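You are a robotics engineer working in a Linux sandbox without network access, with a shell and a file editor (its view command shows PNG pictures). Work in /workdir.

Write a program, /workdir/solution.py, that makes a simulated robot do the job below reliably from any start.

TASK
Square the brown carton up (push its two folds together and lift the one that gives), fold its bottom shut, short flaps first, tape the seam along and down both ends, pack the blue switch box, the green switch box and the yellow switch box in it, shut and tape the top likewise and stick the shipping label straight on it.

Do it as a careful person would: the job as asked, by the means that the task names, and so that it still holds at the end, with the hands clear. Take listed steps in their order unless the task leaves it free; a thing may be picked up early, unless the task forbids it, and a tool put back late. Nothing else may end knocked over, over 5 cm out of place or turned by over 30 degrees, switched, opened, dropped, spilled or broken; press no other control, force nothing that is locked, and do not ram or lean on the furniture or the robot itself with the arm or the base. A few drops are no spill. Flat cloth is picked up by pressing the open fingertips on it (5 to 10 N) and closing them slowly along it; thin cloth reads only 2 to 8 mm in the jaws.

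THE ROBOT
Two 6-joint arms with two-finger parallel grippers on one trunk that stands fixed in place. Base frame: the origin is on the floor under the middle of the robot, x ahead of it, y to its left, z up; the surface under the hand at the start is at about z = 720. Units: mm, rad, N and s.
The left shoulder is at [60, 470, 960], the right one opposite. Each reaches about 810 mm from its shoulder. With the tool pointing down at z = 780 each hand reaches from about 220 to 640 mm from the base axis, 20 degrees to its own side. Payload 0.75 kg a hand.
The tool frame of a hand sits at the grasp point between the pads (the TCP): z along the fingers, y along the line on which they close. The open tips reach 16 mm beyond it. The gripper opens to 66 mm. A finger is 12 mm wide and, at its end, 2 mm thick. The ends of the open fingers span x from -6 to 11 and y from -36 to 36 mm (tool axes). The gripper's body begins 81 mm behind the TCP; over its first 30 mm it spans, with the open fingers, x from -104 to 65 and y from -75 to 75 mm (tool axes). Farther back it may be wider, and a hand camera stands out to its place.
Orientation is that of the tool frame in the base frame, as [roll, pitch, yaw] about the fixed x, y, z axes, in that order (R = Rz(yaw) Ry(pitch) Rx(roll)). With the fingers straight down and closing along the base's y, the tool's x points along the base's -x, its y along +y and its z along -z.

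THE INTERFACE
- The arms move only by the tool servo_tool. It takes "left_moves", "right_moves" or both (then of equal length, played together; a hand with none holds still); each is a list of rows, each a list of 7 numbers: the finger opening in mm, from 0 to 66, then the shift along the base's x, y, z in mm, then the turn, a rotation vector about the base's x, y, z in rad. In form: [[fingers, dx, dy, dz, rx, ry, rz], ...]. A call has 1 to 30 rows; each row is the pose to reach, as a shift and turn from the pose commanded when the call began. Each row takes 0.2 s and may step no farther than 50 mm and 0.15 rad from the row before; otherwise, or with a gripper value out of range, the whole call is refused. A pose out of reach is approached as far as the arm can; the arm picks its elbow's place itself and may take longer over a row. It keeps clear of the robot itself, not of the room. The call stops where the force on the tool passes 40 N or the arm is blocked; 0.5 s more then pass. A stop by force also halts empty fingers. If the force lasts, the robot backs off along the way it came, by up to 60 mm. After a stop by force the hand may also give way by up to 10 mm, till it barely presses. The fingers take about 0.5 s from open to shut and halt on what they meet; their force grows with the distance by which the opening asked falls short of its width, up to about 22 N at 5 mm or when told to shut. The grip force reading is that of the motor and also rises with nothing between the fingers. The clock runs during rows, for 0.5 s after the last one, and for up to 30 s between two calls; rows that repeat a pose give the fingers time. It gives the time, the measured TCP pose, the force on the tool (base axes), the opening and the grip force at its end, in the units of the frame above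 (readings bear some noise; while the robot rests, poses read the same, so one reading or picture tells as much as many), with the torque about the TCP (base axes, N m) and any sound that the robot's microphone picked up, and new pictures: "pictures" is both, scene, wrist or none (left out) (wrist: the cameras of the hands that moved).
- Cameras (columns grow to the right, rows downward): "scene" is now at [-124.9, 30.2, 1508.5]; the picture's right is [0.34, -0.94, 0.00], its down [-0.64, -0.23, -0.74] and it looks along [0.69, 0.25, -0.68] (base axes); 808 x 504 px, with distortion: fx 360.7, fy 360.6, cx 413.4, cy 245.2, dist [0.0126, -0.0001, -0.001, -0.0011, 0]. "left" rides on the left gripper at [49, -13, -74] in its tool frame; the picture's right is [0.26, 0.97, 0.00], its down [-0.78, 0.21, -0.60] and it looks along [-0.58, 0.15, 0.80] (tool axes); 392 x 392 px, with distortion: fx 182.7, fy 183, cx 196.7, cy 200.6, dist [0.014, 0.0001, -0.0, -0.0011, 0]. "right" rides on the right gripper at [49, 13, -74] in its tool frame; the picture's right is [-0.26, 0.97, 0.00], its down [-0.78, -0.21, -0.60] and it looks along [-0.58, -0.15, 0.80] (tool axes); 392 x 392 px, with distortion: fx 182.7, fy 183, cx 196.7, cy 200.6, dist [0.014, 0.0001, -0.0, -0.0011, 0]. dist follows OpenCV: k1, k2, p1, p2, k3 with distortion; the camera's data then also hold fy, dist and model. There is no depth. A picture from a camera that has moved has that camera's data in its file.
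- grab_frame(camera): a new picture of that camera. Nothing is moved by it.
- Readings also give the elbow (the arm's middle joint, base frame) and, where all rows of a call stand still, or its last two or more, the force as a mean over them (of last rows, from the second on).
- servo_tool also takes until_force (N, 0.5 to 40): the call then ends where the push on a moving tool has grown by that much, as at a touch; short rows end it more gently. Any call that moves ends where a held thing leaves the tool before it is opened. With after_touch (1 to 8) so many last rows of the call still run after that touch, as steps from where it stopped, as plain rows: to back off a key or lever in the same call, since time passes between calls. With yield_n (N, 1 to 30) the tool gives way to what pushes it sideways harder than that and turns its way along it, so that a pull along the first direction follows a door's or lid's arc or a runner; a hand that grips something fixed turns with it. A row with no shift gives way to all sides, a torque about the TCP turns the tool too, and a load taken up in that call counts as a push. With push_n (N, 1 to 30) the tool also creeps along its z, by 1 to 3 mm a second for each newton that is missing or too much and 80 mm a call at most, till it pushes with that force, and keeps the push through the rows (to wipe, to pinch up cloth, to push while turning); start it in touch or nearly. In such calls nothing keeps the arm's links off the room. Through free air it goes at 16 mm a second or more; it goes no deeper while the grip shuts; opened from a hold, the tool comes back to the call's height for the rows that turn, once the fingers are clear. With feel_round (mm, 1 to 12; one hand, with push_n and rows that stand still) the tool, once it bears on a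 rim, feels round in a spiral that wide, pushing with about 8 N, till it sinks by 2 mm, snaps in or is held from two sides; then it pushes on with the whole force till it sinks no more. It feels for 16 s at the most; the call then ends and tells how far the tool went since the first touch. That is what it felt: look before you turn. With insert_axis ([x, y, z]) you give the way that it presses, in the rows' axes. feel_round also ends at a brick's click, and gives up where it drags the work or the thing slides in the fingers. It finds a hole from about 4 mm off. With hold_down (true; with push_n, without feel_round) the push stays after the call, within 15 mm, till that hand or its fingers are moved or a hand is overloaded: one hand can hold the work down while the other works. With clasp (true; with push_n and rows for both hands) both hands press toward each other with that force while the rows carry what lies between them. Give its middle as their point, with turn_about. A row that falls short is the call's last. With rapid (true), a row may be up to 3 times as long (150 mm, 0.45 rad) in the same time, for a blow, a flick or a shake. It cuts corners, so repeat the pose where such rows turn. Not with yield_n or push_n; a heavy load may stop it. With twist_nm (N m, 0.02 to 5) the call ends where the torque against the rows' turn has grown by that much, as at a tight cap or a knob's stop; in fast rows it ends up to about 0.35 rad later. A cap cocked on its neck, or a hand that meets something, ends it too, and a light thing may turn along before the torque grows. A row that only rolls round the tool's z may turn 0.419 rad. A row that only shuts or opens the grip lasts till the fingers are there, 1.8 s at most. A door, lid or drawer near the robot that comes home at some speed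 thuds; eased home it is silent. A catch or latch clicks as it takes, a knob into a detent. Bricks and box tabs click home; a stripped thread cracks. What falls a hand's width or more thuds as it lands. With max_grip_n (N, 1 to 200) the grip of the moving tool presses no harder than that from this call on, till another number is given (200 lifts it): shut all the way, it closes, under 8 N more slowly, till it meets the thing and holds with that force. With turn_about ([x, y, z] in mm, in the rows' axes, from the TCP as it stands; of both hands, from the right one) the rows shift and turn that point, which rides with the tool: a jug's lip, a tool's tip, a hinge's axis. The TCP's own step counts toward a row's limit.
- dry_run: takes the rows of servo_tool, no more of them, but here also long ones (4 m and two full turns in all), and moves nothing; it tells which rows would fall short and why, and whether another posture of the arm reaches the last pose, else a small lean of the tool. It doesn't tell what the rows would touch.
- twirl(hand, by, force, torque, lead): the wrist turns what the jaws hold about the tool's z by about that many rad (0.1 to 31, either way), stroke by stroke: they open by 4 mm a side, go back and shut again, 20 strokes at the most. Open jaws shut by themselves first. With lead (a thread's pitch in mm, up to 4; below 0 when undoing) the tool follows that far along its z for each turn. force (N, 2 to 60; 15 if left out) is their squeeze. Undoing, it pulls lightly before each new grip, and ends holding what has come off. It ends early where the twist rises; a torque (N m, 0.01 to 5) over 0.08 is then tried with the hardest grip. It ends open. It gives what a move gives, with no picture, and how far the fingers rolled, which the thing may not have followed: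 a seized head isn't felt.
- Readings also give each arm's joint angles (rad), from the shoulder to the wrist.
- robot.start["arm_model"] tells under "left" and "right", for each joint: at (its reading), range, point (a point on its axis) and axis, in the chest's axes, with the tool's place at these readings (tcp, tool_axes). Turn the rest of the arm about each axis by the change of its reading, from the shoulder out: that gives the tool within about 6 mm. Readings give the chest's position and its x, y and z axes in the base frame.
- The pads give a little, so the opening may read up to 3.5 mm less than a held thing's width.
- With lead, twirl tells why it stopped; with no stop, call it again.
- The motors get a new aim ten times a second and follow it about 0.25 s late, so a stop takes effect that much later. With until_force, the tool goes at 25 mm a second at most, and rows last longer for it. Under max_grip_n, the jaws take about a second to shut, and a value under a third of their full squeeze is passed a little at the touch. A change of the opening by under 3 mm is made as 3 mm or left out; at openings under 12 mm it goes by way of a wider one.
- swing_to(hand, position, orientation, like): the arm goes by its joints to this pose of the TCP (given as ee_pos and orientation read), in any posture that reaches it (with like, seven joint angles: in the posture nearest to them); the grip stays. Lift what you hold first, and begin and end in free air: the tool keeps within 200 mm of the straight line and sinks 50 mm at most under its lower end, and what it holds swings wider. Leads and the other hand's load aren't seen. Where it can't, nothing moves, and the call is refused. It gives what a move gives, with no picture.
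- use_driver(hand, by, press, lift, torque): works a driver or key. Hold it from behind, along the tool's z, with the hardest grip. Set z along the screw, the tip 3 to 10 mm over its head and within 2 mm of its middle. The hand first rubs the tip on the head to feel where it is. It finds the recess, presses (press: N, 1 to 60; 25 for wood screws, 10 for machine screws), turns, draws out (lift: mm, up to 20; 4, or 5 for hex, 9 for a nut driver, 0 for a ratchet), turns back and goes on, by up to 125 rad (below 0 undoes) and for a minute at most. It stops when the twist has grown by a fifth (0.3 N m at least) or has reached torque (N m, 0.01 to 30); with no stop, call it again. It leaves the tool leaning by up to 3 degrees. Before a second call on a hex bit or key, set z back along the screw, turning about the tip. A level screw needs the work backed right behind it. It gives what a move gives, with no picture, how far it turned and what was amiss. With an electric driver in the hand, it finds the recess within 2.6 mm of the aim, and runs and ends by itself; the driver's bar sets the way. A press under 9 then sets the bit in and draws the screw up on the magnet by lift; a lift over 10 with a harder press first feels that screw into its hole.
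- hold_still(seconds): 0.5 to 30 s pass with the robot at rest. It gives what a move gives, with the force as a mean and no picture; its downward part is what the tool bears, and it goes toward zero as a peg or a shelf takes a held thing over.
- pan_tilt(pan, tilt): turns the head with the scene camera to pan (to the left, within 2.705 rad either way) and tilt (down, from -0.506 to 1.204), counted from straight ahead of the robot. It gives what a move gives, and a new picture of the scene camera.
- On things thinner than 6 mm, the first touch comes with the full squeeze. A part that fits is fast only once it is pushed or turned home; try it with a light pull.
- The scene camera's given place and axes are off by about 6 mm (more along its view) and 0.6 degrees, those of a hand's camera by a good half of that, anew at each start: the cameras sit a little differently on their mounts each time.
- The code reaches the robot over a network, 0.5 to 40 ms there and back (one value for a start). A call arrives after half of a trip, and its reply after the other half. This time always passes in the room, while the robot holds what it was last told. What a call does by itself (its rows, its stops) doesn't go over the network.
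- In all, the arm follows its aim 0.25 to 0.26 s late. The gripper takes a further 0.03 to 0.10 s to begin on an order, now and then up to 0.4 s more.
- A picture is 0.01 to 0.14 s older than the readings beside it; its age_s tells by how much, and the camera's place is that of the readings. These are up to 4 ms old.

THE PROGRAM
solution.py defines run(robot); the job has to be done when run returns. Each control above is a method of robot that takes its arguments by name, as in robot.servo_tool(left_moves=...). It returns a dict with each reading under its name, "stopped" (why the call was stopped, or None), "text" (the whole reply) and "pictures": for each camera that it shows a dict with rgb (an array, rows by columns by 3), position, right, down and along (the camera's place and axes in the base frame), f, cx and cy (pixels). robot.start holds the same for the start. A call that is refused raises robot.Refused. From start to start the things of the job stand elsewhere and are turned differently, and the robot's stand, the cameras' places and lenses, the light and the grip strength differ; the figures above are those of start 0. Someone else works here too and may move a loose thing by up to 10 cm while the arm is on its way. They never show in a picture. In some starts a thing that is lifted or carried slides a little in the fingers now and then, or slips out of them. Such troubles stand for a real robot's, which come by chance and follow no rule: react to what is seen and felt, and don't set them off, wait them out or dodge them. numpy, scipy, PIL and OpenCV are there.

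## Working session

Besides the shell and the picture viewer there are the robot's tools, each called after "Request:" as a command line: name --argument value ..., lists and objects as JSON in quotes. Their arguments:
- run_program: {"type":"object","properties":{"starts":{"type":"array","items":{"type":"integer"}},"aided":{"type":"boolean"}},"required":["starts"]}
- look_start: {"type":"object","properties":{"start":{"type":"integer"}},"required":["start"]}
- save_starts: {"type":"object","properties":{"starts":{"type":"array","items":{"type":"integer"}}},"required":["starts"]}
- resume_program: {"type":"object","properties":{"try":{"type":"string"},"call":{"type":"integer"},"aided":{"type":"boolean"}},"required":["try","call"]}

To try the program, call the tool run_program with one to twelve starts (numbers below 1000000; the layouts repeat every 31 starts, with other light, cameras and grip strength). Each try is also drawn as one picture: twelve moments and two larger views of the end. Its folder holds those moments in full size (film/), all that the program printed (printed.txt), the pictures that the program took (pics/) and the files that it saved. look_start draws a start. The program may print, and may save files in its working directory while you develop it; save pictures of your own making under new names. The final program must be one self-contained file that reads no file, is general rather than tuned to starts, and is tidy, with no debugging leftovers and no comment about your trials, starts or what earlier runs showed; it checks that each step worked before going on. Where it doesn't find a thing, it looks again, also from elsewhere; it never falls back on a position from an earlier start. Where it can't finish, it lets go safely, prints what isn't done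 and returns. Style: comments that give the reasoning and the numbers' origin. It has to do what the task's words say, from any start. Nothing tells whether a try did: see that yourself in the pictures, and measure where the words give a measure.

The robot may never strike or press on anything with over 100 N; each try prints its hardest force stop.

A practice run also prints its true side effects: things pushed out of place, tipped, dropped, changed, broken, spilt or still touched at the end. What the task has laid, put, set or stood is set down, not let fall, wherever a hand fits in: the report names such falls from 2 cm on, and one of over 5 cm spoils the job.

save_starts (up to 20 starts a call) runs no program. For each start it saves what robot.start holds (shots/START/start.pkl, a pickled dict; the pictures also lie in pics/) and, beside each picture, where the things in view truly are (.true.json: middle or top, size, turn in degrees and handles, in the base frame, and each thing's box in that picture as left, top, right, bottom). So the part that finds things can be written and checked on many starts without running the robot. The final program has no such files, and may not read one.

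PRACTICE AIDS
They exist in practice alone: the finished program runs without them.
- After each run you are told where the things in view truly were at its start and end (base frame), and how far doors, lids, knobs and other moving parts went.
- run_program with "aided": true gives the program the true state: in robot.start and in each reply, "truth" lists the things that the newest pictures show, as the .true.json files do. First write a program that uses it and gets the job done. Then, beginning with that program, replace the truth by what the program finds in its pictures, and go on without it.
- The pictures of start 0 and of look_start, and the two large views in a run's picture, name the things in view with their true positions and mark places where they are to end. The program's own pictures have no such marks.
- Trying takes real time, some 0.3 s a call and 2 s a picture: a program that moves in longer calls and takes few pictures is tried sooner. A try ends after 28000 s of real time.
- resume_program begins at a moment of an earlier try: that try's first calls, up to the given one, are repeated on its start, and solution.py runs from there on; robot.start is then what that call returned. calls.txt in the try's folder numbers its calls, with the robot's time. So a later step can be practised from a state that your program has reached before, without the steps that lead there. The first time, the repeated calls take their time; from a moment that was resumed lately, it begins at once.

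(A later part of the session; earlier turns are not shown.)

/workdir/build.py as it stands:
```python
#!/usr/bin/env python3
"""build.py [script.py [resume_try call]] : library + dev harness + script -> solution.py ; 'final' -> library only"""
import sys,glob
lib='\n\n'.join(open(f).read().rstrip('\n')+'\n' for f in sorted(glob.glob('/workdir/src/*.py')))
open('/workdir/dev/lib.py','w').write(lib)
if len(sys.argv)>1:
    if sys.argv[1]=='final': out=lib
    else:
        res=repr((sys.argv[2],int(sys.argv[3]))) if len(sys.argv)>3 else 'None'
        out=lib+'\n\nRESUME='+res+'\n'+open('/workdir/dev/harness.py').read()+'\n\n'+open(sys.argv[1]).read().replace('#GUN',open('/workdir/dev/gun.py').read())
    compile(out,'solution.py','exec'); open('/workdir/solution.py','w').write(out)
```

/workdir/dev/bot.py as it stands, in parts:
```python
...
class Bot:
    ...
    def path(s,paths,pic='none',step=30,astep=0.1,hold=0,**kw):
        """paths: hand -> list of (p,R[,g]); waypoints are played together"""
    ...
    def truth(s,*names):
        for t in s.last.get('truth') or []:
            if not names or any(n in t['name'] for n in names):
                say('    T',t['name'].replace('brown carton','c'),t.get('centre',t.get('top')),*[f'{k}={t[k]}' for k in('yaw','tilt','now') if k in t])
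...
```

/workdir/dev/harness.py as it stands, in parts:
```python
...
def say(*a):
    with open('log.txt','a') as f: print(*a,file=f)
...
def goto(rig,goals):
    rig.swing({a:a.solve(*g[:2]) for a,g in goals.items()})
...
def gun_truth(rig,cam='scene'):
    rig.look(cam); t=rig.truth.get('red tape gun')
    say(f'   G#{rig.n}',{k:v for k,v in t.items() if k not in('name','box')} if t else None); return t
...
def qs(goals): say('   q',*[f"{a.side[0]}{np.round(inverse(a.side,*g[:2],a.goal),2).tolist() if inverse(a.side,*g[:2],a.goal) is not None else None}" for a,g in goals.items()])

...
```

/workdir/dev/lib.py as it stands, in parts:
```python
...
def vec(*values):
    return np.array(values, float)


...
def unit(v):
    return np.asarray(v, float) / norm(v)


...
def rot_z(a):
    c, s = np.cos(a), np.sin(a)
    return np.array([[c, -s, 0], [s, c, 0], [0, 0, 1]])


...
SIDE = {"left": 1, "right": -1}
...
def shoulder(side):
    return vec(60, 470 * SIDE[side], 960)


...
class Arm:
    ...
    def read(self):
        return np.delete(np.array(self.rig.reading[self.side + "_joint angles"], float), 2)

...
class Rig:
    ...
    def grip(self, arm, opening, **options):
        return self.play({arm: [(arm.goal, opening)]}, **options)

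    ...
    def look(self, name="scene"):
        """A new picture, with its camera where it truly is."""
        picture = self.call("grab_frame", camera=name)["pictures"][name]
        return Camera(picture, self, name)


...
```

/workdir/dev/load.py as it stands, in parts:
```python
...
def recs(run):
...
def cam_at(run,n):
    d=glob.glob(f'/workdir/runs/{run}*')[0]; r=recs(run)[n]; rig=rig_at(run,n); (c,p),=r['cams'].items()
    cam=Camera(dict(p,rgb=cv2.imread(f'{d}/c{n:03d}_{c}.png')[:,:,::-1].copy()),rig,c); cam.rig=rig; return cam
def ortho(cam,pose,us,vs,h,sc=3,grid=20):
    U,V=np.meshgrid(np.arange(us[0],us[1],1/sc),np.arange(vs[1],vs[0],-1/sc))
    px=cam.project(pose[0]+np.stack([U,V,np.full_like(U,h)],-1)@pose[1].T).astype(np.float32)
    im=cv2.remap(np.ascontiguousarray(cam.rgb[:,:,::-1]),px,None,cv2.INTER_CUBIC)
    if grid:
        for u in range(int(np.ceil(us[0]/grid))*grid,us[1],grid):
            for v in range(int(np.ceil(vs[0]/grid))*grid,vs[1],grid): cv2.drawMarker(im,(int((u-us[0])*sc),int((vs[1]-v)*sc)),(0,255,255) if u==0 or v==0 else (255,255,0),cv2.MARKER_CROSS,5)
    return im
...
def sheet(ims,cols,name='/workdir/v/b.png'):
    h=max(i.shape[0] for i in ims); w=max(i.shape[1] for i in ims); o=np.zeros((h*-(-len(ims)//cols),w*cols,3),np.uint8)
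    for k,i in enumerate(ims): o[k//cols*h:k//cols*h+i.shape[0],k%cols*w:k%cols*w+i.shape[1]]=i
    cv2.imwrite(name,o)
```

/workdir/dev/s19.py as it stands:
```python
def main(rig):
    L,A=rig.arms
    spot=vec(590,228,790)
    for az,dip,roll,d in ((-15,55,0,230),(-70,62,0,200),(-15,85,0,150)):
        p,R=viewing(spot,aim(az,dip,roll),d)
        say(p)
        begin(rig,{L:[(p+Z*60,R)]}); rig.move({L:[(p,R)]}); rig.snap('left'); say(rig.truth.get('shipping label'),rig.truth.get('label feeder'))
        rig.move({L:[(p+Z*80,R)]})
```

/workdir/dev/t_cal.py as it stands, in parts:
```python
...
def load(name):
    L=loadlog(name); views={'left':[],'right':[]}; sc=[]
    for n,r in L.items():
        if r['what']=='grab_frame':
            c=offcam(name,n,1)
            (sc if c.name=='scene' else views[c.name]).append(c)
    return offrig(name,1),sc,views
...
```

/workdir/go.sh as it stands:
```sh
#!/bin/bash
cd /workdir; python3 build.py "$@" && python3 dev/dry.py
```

```bash
cd /workdir; cat dev/load.py dev/dry.py dev/gun.py; for s in 5 6 7 13 14 17 18 20; do echo "--- s$s"; cat dev/s$s.py; done
```

```text
import sys,pickle,glob; sys.path.insert(0,'/workdir/dev')
from lib import *
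np.set_printoptions(suppress=True,precision=1,linewidth=200)
_c={}
def recs(run):
    if run not in _c:
        o={}
        with open(glob.glob(f'/workdir/runs/{run}*/log.pkl')[0],'rb') as f:
            while True:
                try: r=pickle.load(f); o[r['n']]=r
                except EOFError: break
        _c[run]=o
    return _c[run]
def rig_at(run,n):
    d=glob.glob(f'/workdir/runs/{run}*')[0]; r=recs(run)[n]
    class B: start=r['reading']
    rig=Rig(B); arms,rig.head,rig.mem=pickle.load(open(f'{d}/state_{n:03d}.pkl','rb'))
    for a,s in zip(rig.arms,arms): a.__dict__.update(s)
    rig.truth={t['name'].replace('brown carton','c').replace(' switch box',''):dict(t,n=n) for t in r.get('truth') or []}; rig.n=n
    return rig
def cam_at(run,n):
    d=glob.glob(f'/workdir/runs/{run}*')[0]; r=recs(run)[n]; rig=rig_at(run,n); (c,p),=r['cams'].items()
    cam=Camera(dict(p,rgb=cv2.imread(f'{d}/c{n:03d}_{c}.png')[:,:,::-1].copy()),rig,c); cam.rig=rig; return cam
def ortho(cam,pose,us,vs,h,sc=3,grid=20):
    U,V=np.meshgrid(np.arange(us[0],us[1],1/sc),np.arange(vs[1],vs[0],-1/sc))
    px=cam.project(pose[0]+np.stack([U,V,np.full_like(U,h)],-1)@pose[1].T).astype(np.float32)
    im=cv2.remap(np.ascontiguousarray(cam.rgb[:,:,::-1]),px,None,cv2.INTER_CUBIC)
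    if grid:
        for u in range(int(np.ceil(us[0]/grid))*grid,us[1],grid):
            for v in range(int(np.ceil(vs[0]/grid))*grid,vs[1],grid): cv2.drawMarker(im,(int((u-us[0])*sc),int((vs[1]-v)*sc)),(0,255,255) if u==0 or v==0 else (255,255,0),cv2.MARKER_CROSS,5)
    return im
def overlay(camera,shapes,sc=2,im=None,col=(255,0,255)):
    if im is None: im=cv2.resize(np.ascontiguousarray(camera.rgb[:,:,::-1]),None,fx=sc,fy=sc,interpolation=cv2.INTER_CUBIC)
    for sh in shapes:
        for u in sh.outline(camera,3)[2]: cv2.circle(im,tuple(int(v) for v in np.round((u+.5)*sc-.5)),0,col,-1)
    return im
def sheet(ims,cols,name='/workdir/v/b.png'):
    h=max(i.shape[0] for i in ims); w=max(i.shape[1] for i in ims); o=np.zeros((h*-(-len(ims)//cols),w*cols,3),np.uint8)
    for k,i in enumerate(ims): o[k//cols*h:k//cols*h+i.shape[0],k%cols*w:k%cols*w+i.shape[1]]=i
    cv2.imwrite(name,o)
"""runs solution.py against a stand-in robot that just follows; catches planning errors"""
import sys,os,pickle,glob,shutil,numpy as np,cv2
os.makedirs('/tmp/dry',exist_ok=True); os.chdir('/tmp/dry'); [os.remove(f) for f in glob.glob('*')]
G={'__name__':'sol'}; exec(compile(open('/workdir/solution.py').read(),'solution.py','exec'),G)
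def recs(run):
    o=[]
    with open(f'/workdir/runs/{run}/log.pkl','rb') as f:
        while True:
            try: o.append(pickle.load(f))
            except EOFError: return o
run,call=G['RESUME']; rs=[r for r in recs(run) if r['n']<=call]
c0=cv2.imread('/workdir/runs/040_start1/c044_right.png'); r0=recs('040_start1'); pics={'scene':dict(recs('038_start1')[2]['cams']['scene'],rgb=np.zeros((504,808,3),np.uint8))}; pics['left']=pics['right']=dict([r for r in r0 if r['n']==44][0]['cams']['right'],rgb=c0*0); truth=[]
for r in rs:
    for c,p in r['cams'].items(): pics[c]=dict(p,rgb=cv2.imread(f"/workdir/runs/{run}/c{r['n']:03d}_{c}.png")[:,:,::-1])
    if r.get('truth'): truth=r['truth']
class Bot:
    start=dict(rs[-1]['reading'],text='',truth=truth)
    def __getattr__(s,name):
        def f(**k):
            r=dict(s.start,stopped=None,text='',truth=truth,pictures={})
            if name=='grab_frame': r['pictures']={k['camera']:pics.get(k['camera'],pics.get('scene'))}
            return r
        return f
D=G['DevRig']; old=G['Rig'].play
def play(s,rows,*a,**k):
    ok=old(s,rows,*a,**k); s.reading=dict(s.reading)
    for arm in s.arms: s.reading[arm.side+'_joint angles']=np.insert(arm.goal-arm.offset,2,0).tolist(); s.reading[arm.side+'_grip_width']=arm.opening
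    Bot.start=s.reading; return ok
G['Rig'].play=play
G['run'](Bot())
for l in open('log.txt'):
    if l[0]!='#' and 'T#' not in l and l[0]!='(' and l.strip() and 'real time' not in l: print(l.rstrip()[:200])
GR=vec(-86,-27.4,27.5)
def inhand(x):
    R=from_rotvec(x[3:])@np.diag([-1.,1,-1]); return (x[:3]+vec(2.5,0,6)-R@GR,R)
class G:
    def __init__(s,rig,mid,t): s.rig=rig; s.A=rig.right; s.mid=mid; s.t=t; s.w=np.cross(Z,t); s.x=rig.mem.get('gx',np.zeros(6)); s.h=inhand(s.x); s.A.point=s.h[0]+s.h[1]@ROLLER
    def P(s,u,h,phi,w=0):
        f=-Z*np.cos(phi*DEG)+s.t*np.sin(phi*DEG); R=np.column_stack([f,np.cross(s.w,f),s.w])
        return compose((s.mid+s.t*u+Z*h+s.w*w-R@ROLLER,R),invert(s.h))
    def see(s,use=False):
        c=s.rig.look('right'); hand=s.A.pose
        f=Fit(lambda x:[(c,k.posed(compose(hand,inhand(x)))) for k in GUN],s.x,[3,2,3,.02,.04,.1],(25,18,12,8,5,3),spacing=4); x=f.x
        g=compose(hand,inhand(x)); r=g[0]+g[1]@ROLLER-s.mid
        say('      gun',x[:3],x[3:]/DEG,'roller',vec(r@s.t,r@s.w,r[2]),'phi %.0f'%(np.arctan2(g[1][:,0]@s.t,-g[1][2,0])/DEG),'M %.2f'%(np.dot(s.rig.reading['right_ft_torque'],s.w)))
        if use: s.x=s.rig.mem['gx']=x; s.h=inhand(x); s.A.point=s.h[0]+s.h[1]@ROLLER
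--- s5
def main(rig):
    L,A=rig.arms
    az=-87.81*DEG; mid=vec(394.4,-221.9,803.4)+level(az)*17.2
    def hands(mid,az,turn,dip,out):
        T=rot_z(az)@rot_x(-turn*DEG); o={}
        for arm,s in ((L,-1),(A,1)):
            R=T@aim(90+90*s,0,90*s); R=R@rot_y(-dip*DEG); o[arm]=tcp(mid+T@vec(s*(112+out),0,38),R,50)
        return o
    push=lambda az,f:{L:level(az)*f,A:-level(az)*f}
    to=vec(400,-220,720+131); az2=-90*DEG
    def see():
        brief(rig); (p,R),w,fl=tpose(rig); say('      tips in carton',[(R.T@(a.tip-p)).round(1) for a in rig.arms]); return abs((R.T@(L.tip-p))[1])<15
    for ks in ((0.15,0.3,0.45,0.6),(0.75,0.9,1)):
        rig.move(P_(rig,*[hands(mid+(to-mid)*vec(k,k,0)+85*Z,az+(az2-az)*k,90*k,0,0) for k in ks]),100,push=push(az+(az2-az)*ks[-1],10)); see()
    to[2]=mid[2]+85
    rig.call('hold_still',seconds=6); see()
    for dip in (5,10,14,18,22,26,32):
        rig.move(P_(rig,hands(to,az2,90,dip,0)),50,push=push(az2,10)); say('dip',dip)
        if not see(): break
--- s6
def main(rig):
    L,A=rig.arms
    brief(rig); (p0,Rc),w,fl=tpose(rig)
    a=p0+Rc@vec(-110,0,0); b=p0+Rc@vec(110+160*np.cos(w),0,160*np.sin(w)); mid=(a+b)/2; mid[2]=875; az=heading(b-a); say(a,b,az/DEG)
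    def hands(mid,az,w,out=0,op=30):
        half=np.sqrt(220**2+160**2+2*220*160*np.cos(w))/2-op/2/np.tan(w/2)+3.5/np.sin(w/2)+out
        return {L:tcp(mid-half*level(az),aim(az/DEG,25),op),A:tcp(mid+half*level(az),aim(min(az/DEG+180,126),25),op)}
    h=hands(mid,az,w,55); qs(h)
    rig.move({x:[(x.target[0]+vec(0,50*SIDE[x.side],80),x.target[1])] for x in rig.arms})
    goto(rig,{x:(v[0]+Z*60,v[1]) for x,v in h.items()}); rig.move(P_(rig,h))
    rig.move(P_(rig,hands(mid,az,w,0)),50); brief(rig)
    to=vec(400,-220,875); az2=-54*DEG
    rig.move(P_(rig,*[hands(mid+(to-mid)*k,az+(az2-az)*k,w+(90*DEG-w)*k) for k in (0.25,0.5,0.75,1)]),60); brief(rig)
    rig.move(P_(rig,*[hands(to,az2,t*DEG) for t in (100,110)]),60); brief(rig)
    rig.move(P_(rig,*[hands(to,az2,t*DEG) for t in (100,90,80,70)]),60); brief(rig)
    rig.move(P_(rig,*[hands(to,az2,t*DEG) for t in (90,110,120,130)]),60); brief(rig)
    rig.move(P_(rig,*[hands(to,az2,t*DEG) for t in (140,)]),60); brief(rig)
    rig.call('hold_still',seconds=10)
    rig.move(P_(rig,*[hands(to,az2,t*DEG) for t in (120,100,90,80,70)]),60); brief(rig)
    rig.move(P_(rig,hands(to,az2,70*DEG,40)),60); brief(rig)
    rig.call('hold_still',seconds=10); brief(rig)
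--- s7
def main(rig):
    L,A=rig.arms
    brief(rig); (p0,Rc),w,fl=tpose(rig); az=heading(Rc[:,0]); mid=p0+Rc[:,2]*81; mid[2]=898; t=level(az)
    def hand(arm,a,r=62,out=0,dip=None):
        s=-SIDE[arm.side]; dip=dip or min(3+a*0.75,36 if s<0 else 60); a=a*DEG
        tip=mid+s*t*(111.5-r*np.sin(a)+(3+out)*np.cos(a))+Z*(r*np.cos(a)+(3+out)*np.sin(a))
        return tcp(tip,aim(az/DEG+(0 if s<0 else 180),dip),66)
    both=lambda *a,**k:{x:hand(x,*a,**k) for x in rig.arms}
    h=both(0,out=30); qs(h); qs(both(90,62)); L.opening=A.opening=66
    goto(rig,{x:(v[0]+Z*20,v[1]) for x,v in h.items()}); rig.move(P_(rig,h))
    for aa in ((0,),(5,),(12,),(25,),(45,),(25,10),(45,70),(90,),(70,45)):
        rig.move(P_(rig,*[both(a) for a in aa]),50); say(aa); brief(rig)
        if rig.wall<65 or rig.wall>115: break
--- s13
def main(rig):
    L,A=rig.arms
    mid=vec(402.2,-220.5,902); az=-89.82*DEG; t=level(az); n=level(az+np.pi/2); azd=az/DEG
    W=lambda u,v,h:mid+t*u+n*v+Z*h
    def pinch(b,inn,up,op,off=0,dip=35):
        T=from_rotvec(np.cross(Z,n)*b*DEG)
        return tcp(W(inn-111.5,-81.5,0)+T@(Z*up+n*off),T@aim(azd,dip),op)
    def press(u,h): return tcp(W(u,25,h),aim(azd+180,50),0)
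    def back(a,r=66,out=0,u=-30):
        dip=35+a*0.25; a=a*DEG
        return tcp(W(u,81.5-r*np.sin(a)+(5+out)*np.cos(a),r*np.cos(a)+(5+out)*np.sin(a)),aim(azd+205,dip),0)
    def front(a,r=47,out=0,u=-60):
        a=a*DEG; return tcp(W(u,-81.5+r*np.sin(a)-(2+out)*np.cos(a)+33,r*np.cos(a)+(7+out)*np.sin(a)),aim(azd,38),66)
    nrm=lambda a,s,f:(s*n*np.cos(a*DEG)-Z*np.sin(a*DEG))*f
    ls=[pinch(0,-40,70,40,8),pinch(0,-20,50,40,8),pinch(0,45,45,40,8),pinch(0,50,20,40,8),pinch(0,50,-4,40,8)]
    rs=[press(150,80),press(110,70),press(66,50),press(58,20),press(52,-4)]
    begin(rig,{L:ls+[pinch(48,50,5,0),front(45),front(90)],A:rs+[back(0),back(90)]})
    rig.move({L:ls,A:rs},80); brief(rig)
    rig.move({L:[pinch(0,50,-4,0)]},rest=2)
    rig.move({L:[pinch(20,50,-2,0),pinch(35,50,1,0),pinch(48,50,5,0)]},60); brief(rig)
    rig.move({A:[press(60,30),press(70,120),(back(0,out=25)[0]+Z*60,)+back(0)[1:],back(0,out=25),back(0)]}); brief(rig)
    for aa,f in (((15,30),3),((45,60),4),((75,90),7)):
        rig.move({A:[back(a) for a in aa],L:[L.target]*2},50,push={A:nrm(aa[-1],-1,f),L:n*f*np.cos(aa[-1]*DEG)}); brief(rig)
    rig.move({A:[back(90,u=10)]},50,push={A:-15*Z})
    T=from_rotvec(np.cross(Z,n)*42*DEG)
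    rig.move({L:[pinch(42,50,10,16,5),pinch(42,50,25,30,12),front(42)]},50,push={L:nrm(42,1,3)}); brief(rig)
    rig.move({L:[front(a) for a in (60,75)]},50,push={L:nrm(75,1,8)}); brief(rig)
    rig.move({L:[front(90)]},50,push={L:-20*Z}); brief(rig)
    rig.move({A:[back(90,u=30,out=80)]}); brief(rig); rig.snap('left')
--- s14
ROLLER=vec(-183.5,-37,8)
def gpose(c,t,phi):
    u=-Z*np.cos(phi*DEG)+t*np.sin(phi*DEG); w=np.cross(Z,t); R=np.column_stack([-u,np.cross(w,u),-w]); return c-R@ROLLER,R
def main(rig):
    L,A=rig.arms
    g=vec(405.9,-446,737); R=aim(-5,90); A.opening=50
    t=level(82*DEG); mid=vec(400,-236,904)
    P=lambda u,h,phi:gpose(mid+t*u+Z*h,t,phi)
    path=[P(-160,20,10),P(-160,-48,15),P(-125,-48,15),P(-125,0,15),P(-113,12,0),P(0,12,-20)]
    begin(rig,{A:[tcp(g+Z*290,R),tcp(g,R)]}); rig.move({A:[tcp(g+Z*40,R)]}); rig.move({A:[tcp(g,R)]},60)
    rig.grip(A,0,rest=2); A.load=(0.42,vec(-55,10,0))
    rig.move({A:[tcp(g+Z*300,R)]},80); rig.snap('right')
    begin(rig,{A:path}); rig.move({A:path[1:2]},80); rig.snap('right','scene')
    for p,F in ((P(-125,-48,15),t*8),(P(-125,-20,15),t*8),(P(-125,0,15),t*8),(P(-121,9,8),(t-Z)*6),(P(-110,12,0),-Z*10),(P(-70,12,-10),-Z*10),(P(-20,12,-20),-Z*10)):
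        rig.move({A:[p]},40,push={A:F}); rig.snap('right'); brief(rig)
    rig.snap('left')
--- s17
#GUN
def main(rig):
    L,A=rig.arms; t=level(82.3*DEG); g=G(rig,vec(400,-236,903.75),t); P=g.P
    rig.move({A:[P(-10,12,0)]},60,push={A:-Z*3}); g.see()
    p,R=L.target
    rig.move({L:[(p+Z*30+t*10,R),(p+Z*100+t*160,R)]}); brief(rig); park(rig,L)
    rig.move({A:[P(60,12,-15),P(108,12,-30)]},60,push={A:-Z*3}); g.see(); brief(rig)
    rig.move({A:[P(120,11,-40),P(126,2,-55)]},40); g.see()
    rig.move({A:[P(125,-20,-58),P(125,-50,-58)]},40,push={A:-t*2}); g.see(); brief(rig)
    for phi in (-50,-44,-38,-32,-26):
        rig.move({A:[P(125+max(0,phi+42)*0.6,-50,phi)]},40,push={A:-t*2}); say('phi',phi); g.see()
        if any(k in rig.last for k in ('snap','snip','cut','tear')): break
    rig.move({A:[P(160,-40,-30),P(170,40,-20)]},60); g.see(); brief(rig)
    say(sorted(rig.truth))
--- s18
#GUN
def main(rig):
    L,A=rig.arms; t=level(82.3*DEG); g=G(rig,vec(397,-235,903.75),t); P=g.P
    def rip(): return 'rip' in str(rig.last.split('heard')[1:])
    def view():
        rig.move({A:[P(-190,110,10,0)]},150); rig.snap()
    view()
    for phi,w,u0,u1,ds in ((0,52,-40,10,(0,2,4)),(-50,0,65,110,(4,9,12)),(0,0,65,110,(0,2,4))):
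        for d in ds:
            rig.move({A:[P(u0,45,phi,w)]},150)
            rig.move({A:[P(u0,20,phi,w),P(u0,12-d,phi,w)]},30,rest=2); say('phi',phi,'w',w,'depth',d); g.see()
            rig.move({A:[P(u1,12-d,phi,w)]},60); r=rip()
            rig.move({A:[P(u1+10,35,phi,w)]},60); g.see()
            if r: break
        if r: break
    view()
--- s20
def main(rig):
    L,A=rig.arms
    def lab(c='left'):
        rig.snap(c); t=rig.truth.get('shipping label'); say('     label',{k:v for k,v in t.items() if k in('centre','yaw','tilt','foot_top_z','n','size')})
    g=vec(405.9,-446,737); R=aim(-5,90)
    begin(rig,{A:[tcp(g+Z*300,R),tcp(g,R)]}); rig.move({A:[tcp(g+Z*40,R)]}); rig.move({A:[tcp(g+Z*1,R)]},40); A.load=None; rig.grip(A,50,rest=2); rig.move({A:[tcp(g+Z*200,R)]})
    d=level(-15*DEG); end=vec(613,222,795)-57*d
    H=lambda s,h,op,dip=26:tcp(end+s*d+h*Z,aim(-15,dip,90),op)
    t=level(-98*DEG); n=level(-8*DEG); mid=vec(397,-237,904)-40*n
    S=lambda u,h,op,dip=20:tcp(mid+u*t+h*Z,aim(-98,dip,90),op)
    L.opening=24
    begin(rig,{L:[H(-30,90,24),H(-20,0,24),H(16,0,24),H(0,180,0),S(-41,60,0),S(-41,5,0)]})
    rig.move({L:[H(-20,4,24)]},80); rig.move({L:[H(16,0,24)]},30); lab()
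    rig.grip(L,0,rest=2); lab(); rig.snap()
    rig.move({L:[H(16,15,0)]},20); lab()
    rig.move({L:[H(5,40,0)]},30); lab(); rig.snap()
    rig.move({L:[H(-20,180,0)]},80); lab(); rig.snap()
    rig.move({L:[S(-41,70,0)]},100); lab(); rig.snap()
    rig.move({L:[S(-41,30,0)]},30); lab(); rig.snap()
    rig.move({L:[S(-41,6,0)]},30); lab(); rig.snap()
    rig.grip(L,14,rest=2); lab()
    rig.move({L:[S(-80,10,14)]},30); lab(); rig.snap()
    rig.move({L:[S(-140,90,14)]},60); lab(); rig.snap()
```

```bash
cd /workdir; for r in 015_start1 016_start1; do echo "--- $r"; sed -n '/^def main/,$p' runs/$r/solution.py; cut -c1-200 runs/$r/log.txt | tail -30; done
```

```text
--- 015_start1
def main(rig):
    L,Rr=rig.arms; place=rig.mem['places']['carton']; p0,Rc=on_bench(place); az=place[2]/DEG; ex=Rc[:,0]
    def hands(th,shift,dl,dr,gap=0,up=0,hl=2):
        a=p0+ex*(shift-110-gap)+Z*(hl+up); b=p0+ex*(shift+110+160*np.cos(th*DEG)+gap)+Z*(max(160*np.sin(th*DEG)-6,2)+up)
        Ra,Rb=aim(az,dl),aim(az+180,dr)
        return {L:tcp(a-6*ex,Ra),Rr:tcp(b+6*ex,Rb)}
    P=lambda *hs:{a:[h[a] for h in hs] for a in rig.arms}
    for f in (6,10,14,18,22,26):
        rig.move(P(hands(12,0,80,78,0)),60,push={L:f*ex,Rr:-f*ex}); ang(rig)
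        if rig.truth['c left wall']['now']>8: break
    else: return
    for th,sh,dl,dr,f in ((25,5,78,72,12),(45,35,72,60,8),(70,70,62,50,6),(90,95,52,45,5)):
        rig.move(P(hands(th,sh,dl,dr,0)),60,push={L:f*ex,Rr:-f*ex}); ang(rig)
        if rig.truth['c left wall']['now']<th/3: return
    rig.snap('left','right')
    for th in (80,65,45):
        rig.move(P(hands(th,95,52,45,-2)),60); ang(rig)
#62 t79.9 r tip[ 396.  -347.4  748.3] e[-0.1 -1.1  1. ] a[ 0.1  0.  -0.1] F[  4.2 -15.7  -1.9] w66.0 
   T#63 c[375, -74, 730] yaw-87 tilt4 babo=0 bawa=178 frto=0 c inside[331, -70, 812] yaw-87 tiltNone lebo=0 leto=0 lewa=2 ribo=-0 rito=-0 riwa=2
#64 t80.6 l tip[375.6  41.  722.6] e[ 3.4 -0.3  0.6] a[-0.1 -0.2 -0.2] F[ 3.2 14.1 -5.5] w66.0 
#64 t80.6 r tip[ 395.1 -347.6  747.9] e[-1.  -1.3  0.7] a[ 0.1  0.2 -0.2] F[  2.9 -19.1  -1.5] w66.0 
   T#65 c[375, -74, 730] yaw-87 tilt4 babo=0 bawa=178 frto=0 c inside[331, -71, 812] yaw-87 tiltNone lebo=0 leto=0 lewa=2 ribo=-0 rito=-0 riwa=2
#66 t81.4 l tip[376.5  40.1 723.3] e[ 4.3 -1.2  1.3] a[-0.4 -0.4 -0. ] F[ 1.4 20.2 -4. ] w66.0 
#66 t81.4 r tip[ 395.6 -346.9  749. ] e[-0.5 -0.6  1.8] a[ 0.2  0.  -0.2] F[  2.9 -21.5   0.4] w66.0 
   T#67 c[375, -75, 722] yaw-87 tilt0 babo=0 bawa=168 frto=0 c inside[331, -78, 804] yaw-87 tiltNone lebo=0 leto=0 lewa=12 ribo=-0 rito=-0 riwa=12
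#68 t82.6 l tip[376.   37.7 722.3] e[3.4 1.3 0.3] a[ 0.1 -0.4 -0.1] F[ 2.6  6.5 -3.5] w66.0 
#68 t82.6 r tip[ 393.7 -338.5  782.2] e[-2.   1.4  0.6] a[-0.  -0.2 -0.2] F[  2.7 -10.5  -0.6] w66.0 
   T#69 c[375, -78, 722] yaw-87 tilt0 babo=0 bawa=155 frto=0 c inside[330, -80, 804] yaw-87 tiltNone lebo=0 leto=0 lewa=25 ribo=-0 rito=-0 riwa=25
#70 t84.2 l tip[377.5   8.2 722.2] e[3.2 1.6 0.2] a[ 0.2 -0.2  0.1] F[-3.1 11.8  0.6] w66.0 
#70 t84.2 r tip[ 395.5 -334.6  829.5] e[-0.1  3.4  2.3] a[ 0.1 -0.3 -0.1] F[ 0.5 -6.1  1.4] w66.0 
   T#71 c[377, -108, 722] yaw-87 tilt0 babo=0 bato=0 bawa=134 frto=0 c inside[333, -111, 804] yaw-87 tiltNone lebo=0 leto=0 lewa=46 ribo=-0 rito=-0 riwa=46
#72 t85.5 l tip[370.9 -36.  725.1] e[-5.6 -7.5  3. ] a[-0.4 -0.4 -0.8] F[-2.4  3.1  0.5] w66.0 
#72 t85.5 r tip[ 392.3 -309.6  865.7] e[-1.7  5.   1.3] a[ 0.2 -0.1  0.9] F[ 0.2 -0.5 -1.8] w66.0 
   T#73 c[370, -150, 748] yaw-87 tilt12 babo=0 bato=0 bawa=126 frto=0 c inside[322, -136, 827] yaw-87 tiltNone lebo=0 leto=0 lewa=54 ribo=-0 rito=-0 riwa=54
#74 t86.9 l tip[372.5 -60.2 725.9] e[-5.4 -6.7  3.8] a[-0.5 -0.2 -1. ] F[-0.3  0.9  1. ] w66.0 
#74 t86.9 r tip[ 390.3 -278.6  874.4] e[-1.8  6.4  0.4] a[ 0.  -0.   0.8] F[-1.3 -0.1  0.7] w66.0 
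   T#75 c[368, -161, 781] yaw-88 tilt32 babo=0 bato=0 bawa=147 frto=0 c inside[320, -119, 849] yaw-88 tiltNone lebo=0 leto=0 lewa=33 ribo=-0 rito=0 riwa=33
#78 t88.1 l tip[374.3 -58.  723.8] e[-3.8 -2.6  1.8] a[-0.   0.2  0. ] F[-3.6  3.7  4.5] w66.0 
#78 t88.1 r tip[ 392.2 -311.1  870. ] e[-1.7 -0.4 -1.5] a[-0.2 -0.2  0.1] F[-0.2 -0.3  0.9] w66.0 
   T#79 c[370, -164, 770] yaw-87 tilt26 babo=0 bato=0 bawa=147 frto=0 c inside[324, -131, 843] yaw-87 tiltNone lebo=0 leto=0 lewa=33 ribo=-0 rito=0 riwa=33
#80 t89.5 l tip[375.  -58.  724.2] e[-3.  -2.6  2.2] a[-0.1  0.2  0.1] F[-4.1  4.4  4.2] w66.0 
#80 t89.5 r tip[ 395.9 -351.3  856.9] e[-0.5 -0.8 -2.1] a[-0.  -0.1  0.1] F[-3.3  0.2  0.7] w66.0 
   T#81 c[371, -169, 757] yaw-87 tilt19 babo=0 bato=0 bawa=147 frto=0 c inside[325, -145, 835] yaw-87 tiltNone lebo=0 leto=0 lewa=33 ribo=-0 rito=0 riwa=33
#82 t91.0 l tip[374.9 -57.8 723.6] e[-3.2 -2.4  1.6] a[-0.   0.1 -0. ] F[-4.5  3.3  3.5] w66.0 
#82 t91.0 r tip[ 399.3 -396.5  827.2] e[ 0.2 -0.7  0. ] a[ 0.1 -0.   0.2] F[-2.   0.6 -0.8] w66.0 
   T#83 c[370, -173, 737] yaw-87 tilt8 bato=0 bawa=147 frto=0 c inside[325, -164, 818] yaw-87 tiltNone lebo=0 leto=0 lewa=33 ribo=-0 rito=0 riwa=33
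real time 49 cpu 2
--- 016_start1
def main(rig):
    L,Rr=rig.arms; place=rig.mem['places']['carton']; p0,Rc=on_bench(place); az=place[2]/DEG; ex=Rc[:,0]; C=vec(-4,0,9)
    def hands(th,tau,shift,dl,dr):
        th,tau=th*DEG,tau*DEG
        c=p0+ex*(shift+110); a=c-220*(ex*np.cos(tau)-Z*np.sin(tau))+8*Z; b=c+160*(ex*np.cos(th-tau)+Z*np.sin(th-tau))
        Ra,Rb=aim(az,dl),aim(az+180,dr)
        return {L:(a-Ra@C,Ra),Rr:(b-Rb@C,Rb)},unit(b-a)
    def go(*a,f):
        h,d=hands(*a); rig.move({k:[v] for k,v in h.items()},60,push={L:f*d,Rr:-f*d})
    go(25,0,5,78,85,f=10); go(45,0,35,72,88,f=7); brief(rig)
    go(65,0,65,58,90,f=5); brief(rig)
    go(85,0,90,45,90,f=4); brief(rig)
    go(100,15,90,45,90,f=4); brief(rig)
    go(115,30,90,45,85,f=4); brief(rig)
    go(130,45,90,45,80,f=4); brief(rig)
    go(115,30,90,45,85,f=2); brief(rig)
    go(100,15,90,45,90,f=1); brief(rig)
    go(85,0,90,45,90,f=0); brief(rig)
    go(65,0,90,45,90,f=0); brief(rig)
#69 t83.9 r tip[ 396.  -340.1  826.7] e[ 0.4 -1.9  0.8] a[-0.  -0.2 -0.7] F[ 0.3 -6.4 -0.3] w66.0 
   T#70 wall [43.5] bottom FLBR ? 0 0 -0 top 0 0 0 -0 ([380.0, -106.0, 722.0], -87.0, 0)
#71 t85.2 l tip[385.    0.7 722.8] e[0. 0. 0.] a[0. 0. 0.] F[ 0.4 -1.8  3.1] w65.9 stopped in row 4 (left hand): the force on the tool passed its limit at 40 N (the readings
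#71 t85.2 r tip[ 399.4 -340.6  839.1] e[0. 0. 0.] a[0. 0. 0.] F[ 0.7 -2.2  1.1] w66.0 stopped in row 4 (left hand): the force on the tool passed its limit at 40 N (the readings
   T#72 wall [47.5] bottom FLBR ? 0 0 -0 top 0 0 0 -0 ([383.0, -116.0, 724.0], -87.0, 1)
#73 t87.5 l tip[384.5 -61.  733.8] e[ 6.1 -6.  15.1] a[-1.1 -1.5 -0.3] F[ 0.2  1.  -0.3] w66.0 
#73 t87.5 r tip[ 394.2 -291.5  878.1] e[1.  2.6 5.7] a[ 0.8 -1.2  0.1] F[-1.4 -1.7 -0.9] w66.0 
   T#74 wall [95.8] bottom FLBR ? 0 0 -0 top 1 0 0 -0 ([384.0, -177.0, 731.0], -87.0, 4)
#75 t89.3 l tip[382.6 -68.9 789.4] e[ 3.9 -6.4 13.8] a[-1.1 -0.9 -0.2] F[ 2.2 -1.  -3.7] w66.0 
#75 t89.3 r tip[ 393.  -290.   878.6] e[-0.2  4.1  6.2] a[ 0.8 -1.   0.3] F[-0.3 -1.8 -0.3] w66.0 
   T#76 wall [109.5] bottom FLBR ? 0 0 -0 top 1 0 0 -0 ([382.0, -179.0, 758.0], -87.0, 18)
#77 t91.0 l tip[381.1 -91.3 841.3] e[ 1.  -6.9 12.6] a[-1.2 -1.  -0.4] F[ 0.2  1.  -3.4] w66.0 
#77 t91.0 r tip[ 393.6 -286.9  875.3] e[0.6 6.7 3.4] a[ 0.7 -0.8  0.1] F[2.4 0.1 0.4] w66.0 
   T#78 wall [124.8] bottom FLBR 0 -0 0 -0 top ? -0 0 -0 ([386.0, -216.0, 758.0], -87.0, 19)
#79 t92.5 l tip[ 391.2 -116.9  880.5] e[8.9 2.2 6.5] a[-0.1 -1.   0. ] F[-4.8 12.  -1.1] w66.0 
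#79 t92.5 r tip[ 398.  -295.7  877.4] e[ 4.9 -2.7  6. ] a[ 0.3 -0.9 -0.6] F[ 3.2 -5.8  2.6] w66.0 
   T#80 wall [135.0] bottom FLBR 1 -0 0 -0 top 1 -0 0 -0 ([390.0, -237.0, 774.0], -87.0, 29)
#81 t94.1 l tip[385.1 -88.6 839.3] e[ 4.9 -4.2 10.7] a[-0.7 -1.4 -0.6] F[ 4.6 -2.9 -2.2] w66.0 
#81 t94.1 r tip[ 395.5 -289.4  876.8] e[2.4 4.  5. ] a[ 1.  -1.   0.1] F[-1.7 -2.4  2.6] w65.9 
   T#82 wall [121.3] bottom FLBR 1 -0 0 -0 top ? -0 0 -0 ([389.0, -226.0, 747.0], -87.0, 13)
#83 t95.8 l tip[381.1 -68.4 790.7] e[ 2.4 -6.  15.2] a[-0.9 -1.4 -0.5] F[ 0.4 -0.2  1.8] w66.0 
#83 t95.8 r tip[ 395.7 -289.7  877.2] e[2.6 4.5 4.8] a[ 0.7 -0.8  0.2] F[-1.2 -1.   3.1] w65.8 
   T#84 wall [107.9] bottom FLBR 1 -0 0 -0 top ? -0 0 -0 ([390.0, -223.0, 722.0], -88.0, 1)
#85 t97.4 l tip[380.8 -58.7 728.1] e[ 2.6 -3.8  9.5] a[-0.6 -1.1 -0.4] F[-2.6  2.5  2.4] w66.0 
#85 t97.4 r tip[ 396.6 -289.4  877.8] e[3.5 4.8 5.5] a[ 0.7 -0.8  0.1] F[-1.   0.2  4.6] w65.9 
   T#86 wall [107.9] bottom FLBR 1 -0 0 -0 top ? -0 0 -0 ([390.0, -223.0, 722.0], -88.0, 0)
#87 t99.0 l tip[381.3 -59.3 728.9] e[ 3.1 -4.4 10.3] a[-0.8 -1.1 -0.3] F[-2.6  2.4  2.8] w66.0 
#87 t99.0 r tip[ 399.7 -331.5  884.1] e[ 2.6 15.9 26.1] a[ 2.3 -3.   0.3] F[-8.2  1.9 37.9] w66.0 
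   T#88 wall [92.8] bottom FLBR 1 -0 0 -0 top ? -0 0 -0 ([390.0, -223.0, 722.0], -88.0, 0)
real time 43 cpu 1
```

View /workdir/runs/049_start12/c005_scene.png

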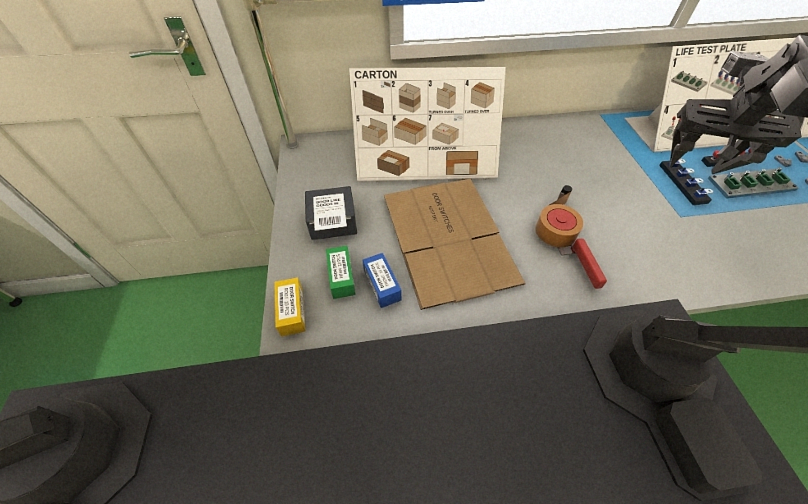

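```bash
cd /workdir; cat > /tmp/a.py <<'E'
import sys; sys.path.insert(0,'/workdir/dev')
from load import *
ims=[]
for s in (7,11,12,16,19,23,29,2,22,27,28,30):
    c=cam_at(f'049_start{s}/',5)
    im=ortho(c,(vec(0,0,722),rot_z(-np.pi/2)),(-400,760),(180,800),0,sc=0.42,grid=0)
    for side in SIDE:
        p=shoulder(side); cv2.circle(im,(int((-p[1]+400)*.42),int((800-p[0])*.42)),int(635*.42),(255,0,255) if side=='left' else (255,255,0),1)
    cv2.putText(im,str(s),(5,20),0,0.7,(0,0,255),2); ims.append(im)
sheet(ims,3)
print(c.rig.truth.keys())
for k in ('red tape gun','label feeder','shipping label'): print(c.rig.truth.get(k))
E
python3 /tmp/a.py
```

```text
Traceback (most recent call last):
  File "/tmp/a.py", line 5, in <module>
    c=cam_at(f'049_start{s}/',5)
  File "/workdir/dev/load.py", line 22, in cam_at
    d=glob.glob(f'/workdir/runs/{run}*')[0]; r=recs(run)[n]; rig=rig_at(run,n); (c,p),=r['cams'].items()
                                               ~~~~^^^^^
  File "/workdir/dev/load.py", line 8, in recs
    with open(glob.glob(f'/workdir/runs/{run}*/log.pkl')[0],'rb') as f:
              ~~~~~~~~~~~~~~~~~~~~~~~~~~~~~~~~~~~~~~~~~~^^^
IndexError: list index out of range
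```

View /workdir/v/b.png

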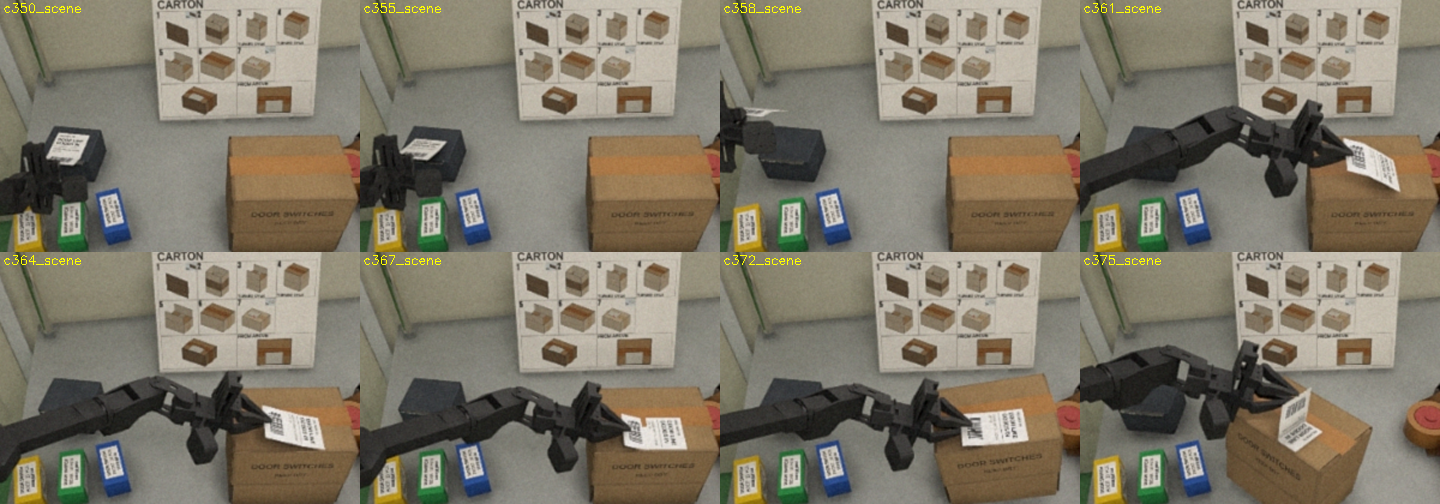

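```bash
cd /workdir; python3 - <<'E'
s=open('dev/load.py').read()
s=s.replace("_c={}\n","_c={}\nimport os\ndef rdir(run): return f'/workdir/runs/{run}' if os.path.isdir(f'/workdir/runs/{run}') else sorted(glob.glob(f'/workdir/runs/{run}*'))[0]\n")
s=s.replace("glob.glob(f'/workdir/runs/{run}*/log.pkl')[0]","rdir(run)+'/log.pkl'").replace("d=glob.glob(f'/workdir/runs/{run}*')[0]","d=rdir(run)")
open('dev/load.py','w').write(s)
E
sed -i "s#049_start{s}/#049_start{s}#" /tmp/a.py; python3 /tmp/a.py
```

```text
dict_keys(['c', 'blue', 'c inside', 'green', 'yellow', 'shipping label', 'red tape gun'])
{'name': 'red tape gun', 'centre': [460.0, -461.0, 749.0], 'size': [307.0, 125.0, 58.0], 'yaw': -3.0, 'tilt': 0, 'foot_top_z': [720.0, 778.0], 'handles': [[366.0, -473.0, 749.0]], 'n': 5}
None
{'name': 'shipping label', 'centre': [604.0, 99.0, 795.0], 'size': [76.0, 114.0, 0.0], 'yaw': -77.0, 'tilt': 0, 'foot_top_z': [794.0, 796.0], 'n': 5}
```

View /workdir/v/b.png

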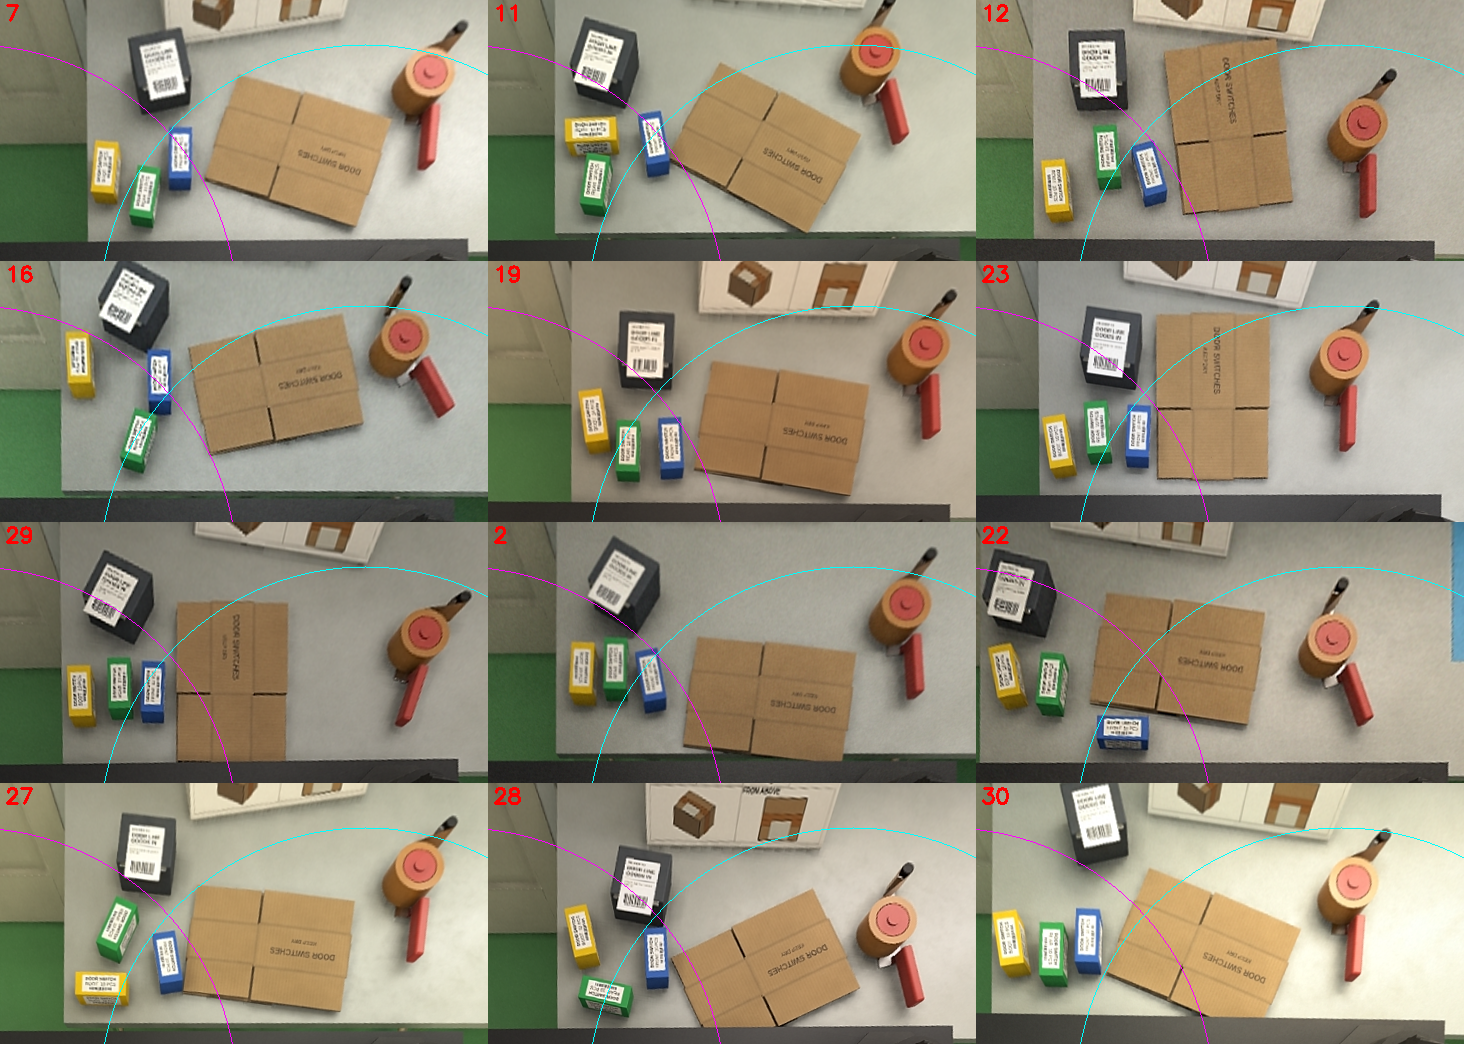

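```bash
cd /workdir; cat > dev/s22.py <<'E'
def main(rig):
    L,A=rig.arms; c=rig.look(); 
    at=c.p+unit(vec(0.62,-0.2,-0.75))*480; d=unit(at-c.p); z=unit(np.cross(d,Z)*-1); say(at,z)
    Rs=[np.column_stack([s*d,np.cross(z,s*d),z]) for s in (1,)]+[np.column_stack([np.cross(s*d,z),s*d,z]) for s in (1,)]
    for R in Rs:
        g={A:(at+z*60,R)}; qs(g); goto(rig,g)
        for op in (66,0):
            rig.grip(A,op,rest=2); rig.look()
E
./go.sh dev/s22.py 009_start1 41
```

```text
[ 169.5 -105.5 1134.8] [ 0.3  1.  -0. ]
   q r[1.29, -0.29, 2.31, 0.07, -0.45, -0.78]
   q r[1.29, -0.29, 2.31, 0.07, -0.45, -2.35]
```

Request:
resume_program --try "009_start1" --call 41

```text
start 1: the program ran to its end; ended at 79 s after 11 calls; force stops 0; side effects: none; picture: runs/050_start1/film.png
truly, at the start (base frame, mm): blue switch box middle [446.0, 123.0, 743.0], turned 10.0 degrees; brown carton inside top [331.0, -77.0, 803.0], turned -87.0 degrees; green switch box middle [434.0, 207.0, 743.0], turned 2.0 degrees; yellow switch box middle [428.0, 296.0, 743.0], turned 9.0 degrees; shipping label middle [609.0, 221.0, 795.0], turned -105.0 degrees; brown carton left wall middle [373.0, -44.0, 728.0], turned to 2.0 degrees (shut 90.0, open 0.0); brown carton left bottom flap middle [286.0, -49.0, 728.0], turned to 0.0 degrees (shut 90.0, open 0.0); brown carton front bottom flap middle [284.0, -80.0, 722.0], turned to 0.0 degrees (shut 90.0, open 0.0); brown carton left top flap middle [461.0, -39.0, 728.0], turned to 0.0 degrees (shut 90.0, open 0.0); brown carton front top flap middle [466.0, -69.0, 722.0], turned to 0.0 degrees (shut 90.0, open 0.0); brown carton back wall middle [385.0, -234.0, 731.0], turned to 178.0 degrees (shut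 90.0, open 0.0); brown carton back bottom flap middle [293.0, -239.0, 731.0], turned to 0.0 degrees (shut 90.0, open 0.0); brown carton back top flap middle [476.0, -229.0, 731.0], turned to 0.0 degrees (shut 90.0, open 0.0); label feeder middle [634.0, 214.0, 757.0], turned -105.0 degrees
truly, at the end (base frame, mm): blue switch box middle [446.0, 123.0, 743.0], turned 10.0 degrees; brown carton inside top [331.0, -77.0, 803.0], turned -87.0 degrees; green switch box middle [434.0, 207.0, 743.0], turned 2.0 degrees; yellow switch box middle [428.0, 296.0, 743.0], turned 9.0 degrees; shipping label middle [609.0, 221.0, 795.0], turned -105.0 degrees; brown carton left bottom flap middle [286.0, -49.0, 728.0], turned to 0.0 degrees (shut 90.0, open 0.0); brown carton front bottom flap middle [284.0, -80.0, 722.0], turned to 0.0 degrees (shut 90.0, open 0.0); brown carton left wall middle [373.0, -44.0, 728.0], turned to 2.0 degrees (shut 90.0, open 0.0)
truly, parts that move: brown carton left wall turns from 90 (shut) to 0 (open) degrees: 2 at the start, 2 to 2 on the way, 2 at the end; brown carton left bottom flap turns from 90 (shut) to 0 (open) degrees: 0 at the start, 0 to 0 on the way, 0 at the end; brown carton front bottom flap turns from 90 (shut) to 0 (open) degrees: 0 at the start, 0 to 0 on the way, 0 at the end; brown carton left top flap turns from 90 (shut) to 0 (open) degrees: 0 at the start, 0 to 0 on the way, 0 at the end; brown carton front top flap turns from 90 (shut) to 0 (open) degrees: 0 at the start, 0 to 0 on the way, 0 at the end; brown carton back wall turns from 90 (shut) to 0 (open) degrees: 178 at the start, 178 to 178 on the way, 178 at the end; brown carton back bottom flap turns from 90 (shut) to 0 (open) degrees: 0 at the start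, 0 to 0 on the way, 0 at the end; brown carton back top flap turns from 90 (shut) to 0 (open) degrees: 0 at the start, 0 to 0 on the way, 0 at the end
```

```bash
cd /workdir; cat > /tmp/a.py <<'E'
import sys; sys.path.insert(0,'/workdir/dev')
from load import *
ims=[]
ns=[n for n,r in recs('050').items() if r['cams']][1:]
for k,n in enumerate(ns):
    c=cam_at('050',n); p,R=c.rig.right.pose; p=p+R[:,2]*16
    M=np.column_stack([R[:,2],R[:,1],R[:,0]]) if k<2 else np.column_stack([R[:,2],R[:,0],R[:,1]])
    c.rgb=(255*(c.rgb/255.)**0.55).astype(np.uint8)
    ims.append(ortho(c,(p,M),(-260,20),(-90,90) if k<2 else (-140,110),0 if k!=2 else 0,sc=2.4,grid=20))
sheet(ims,2)
E
python3 /tmp/a.py
```

```text
(no output)
```

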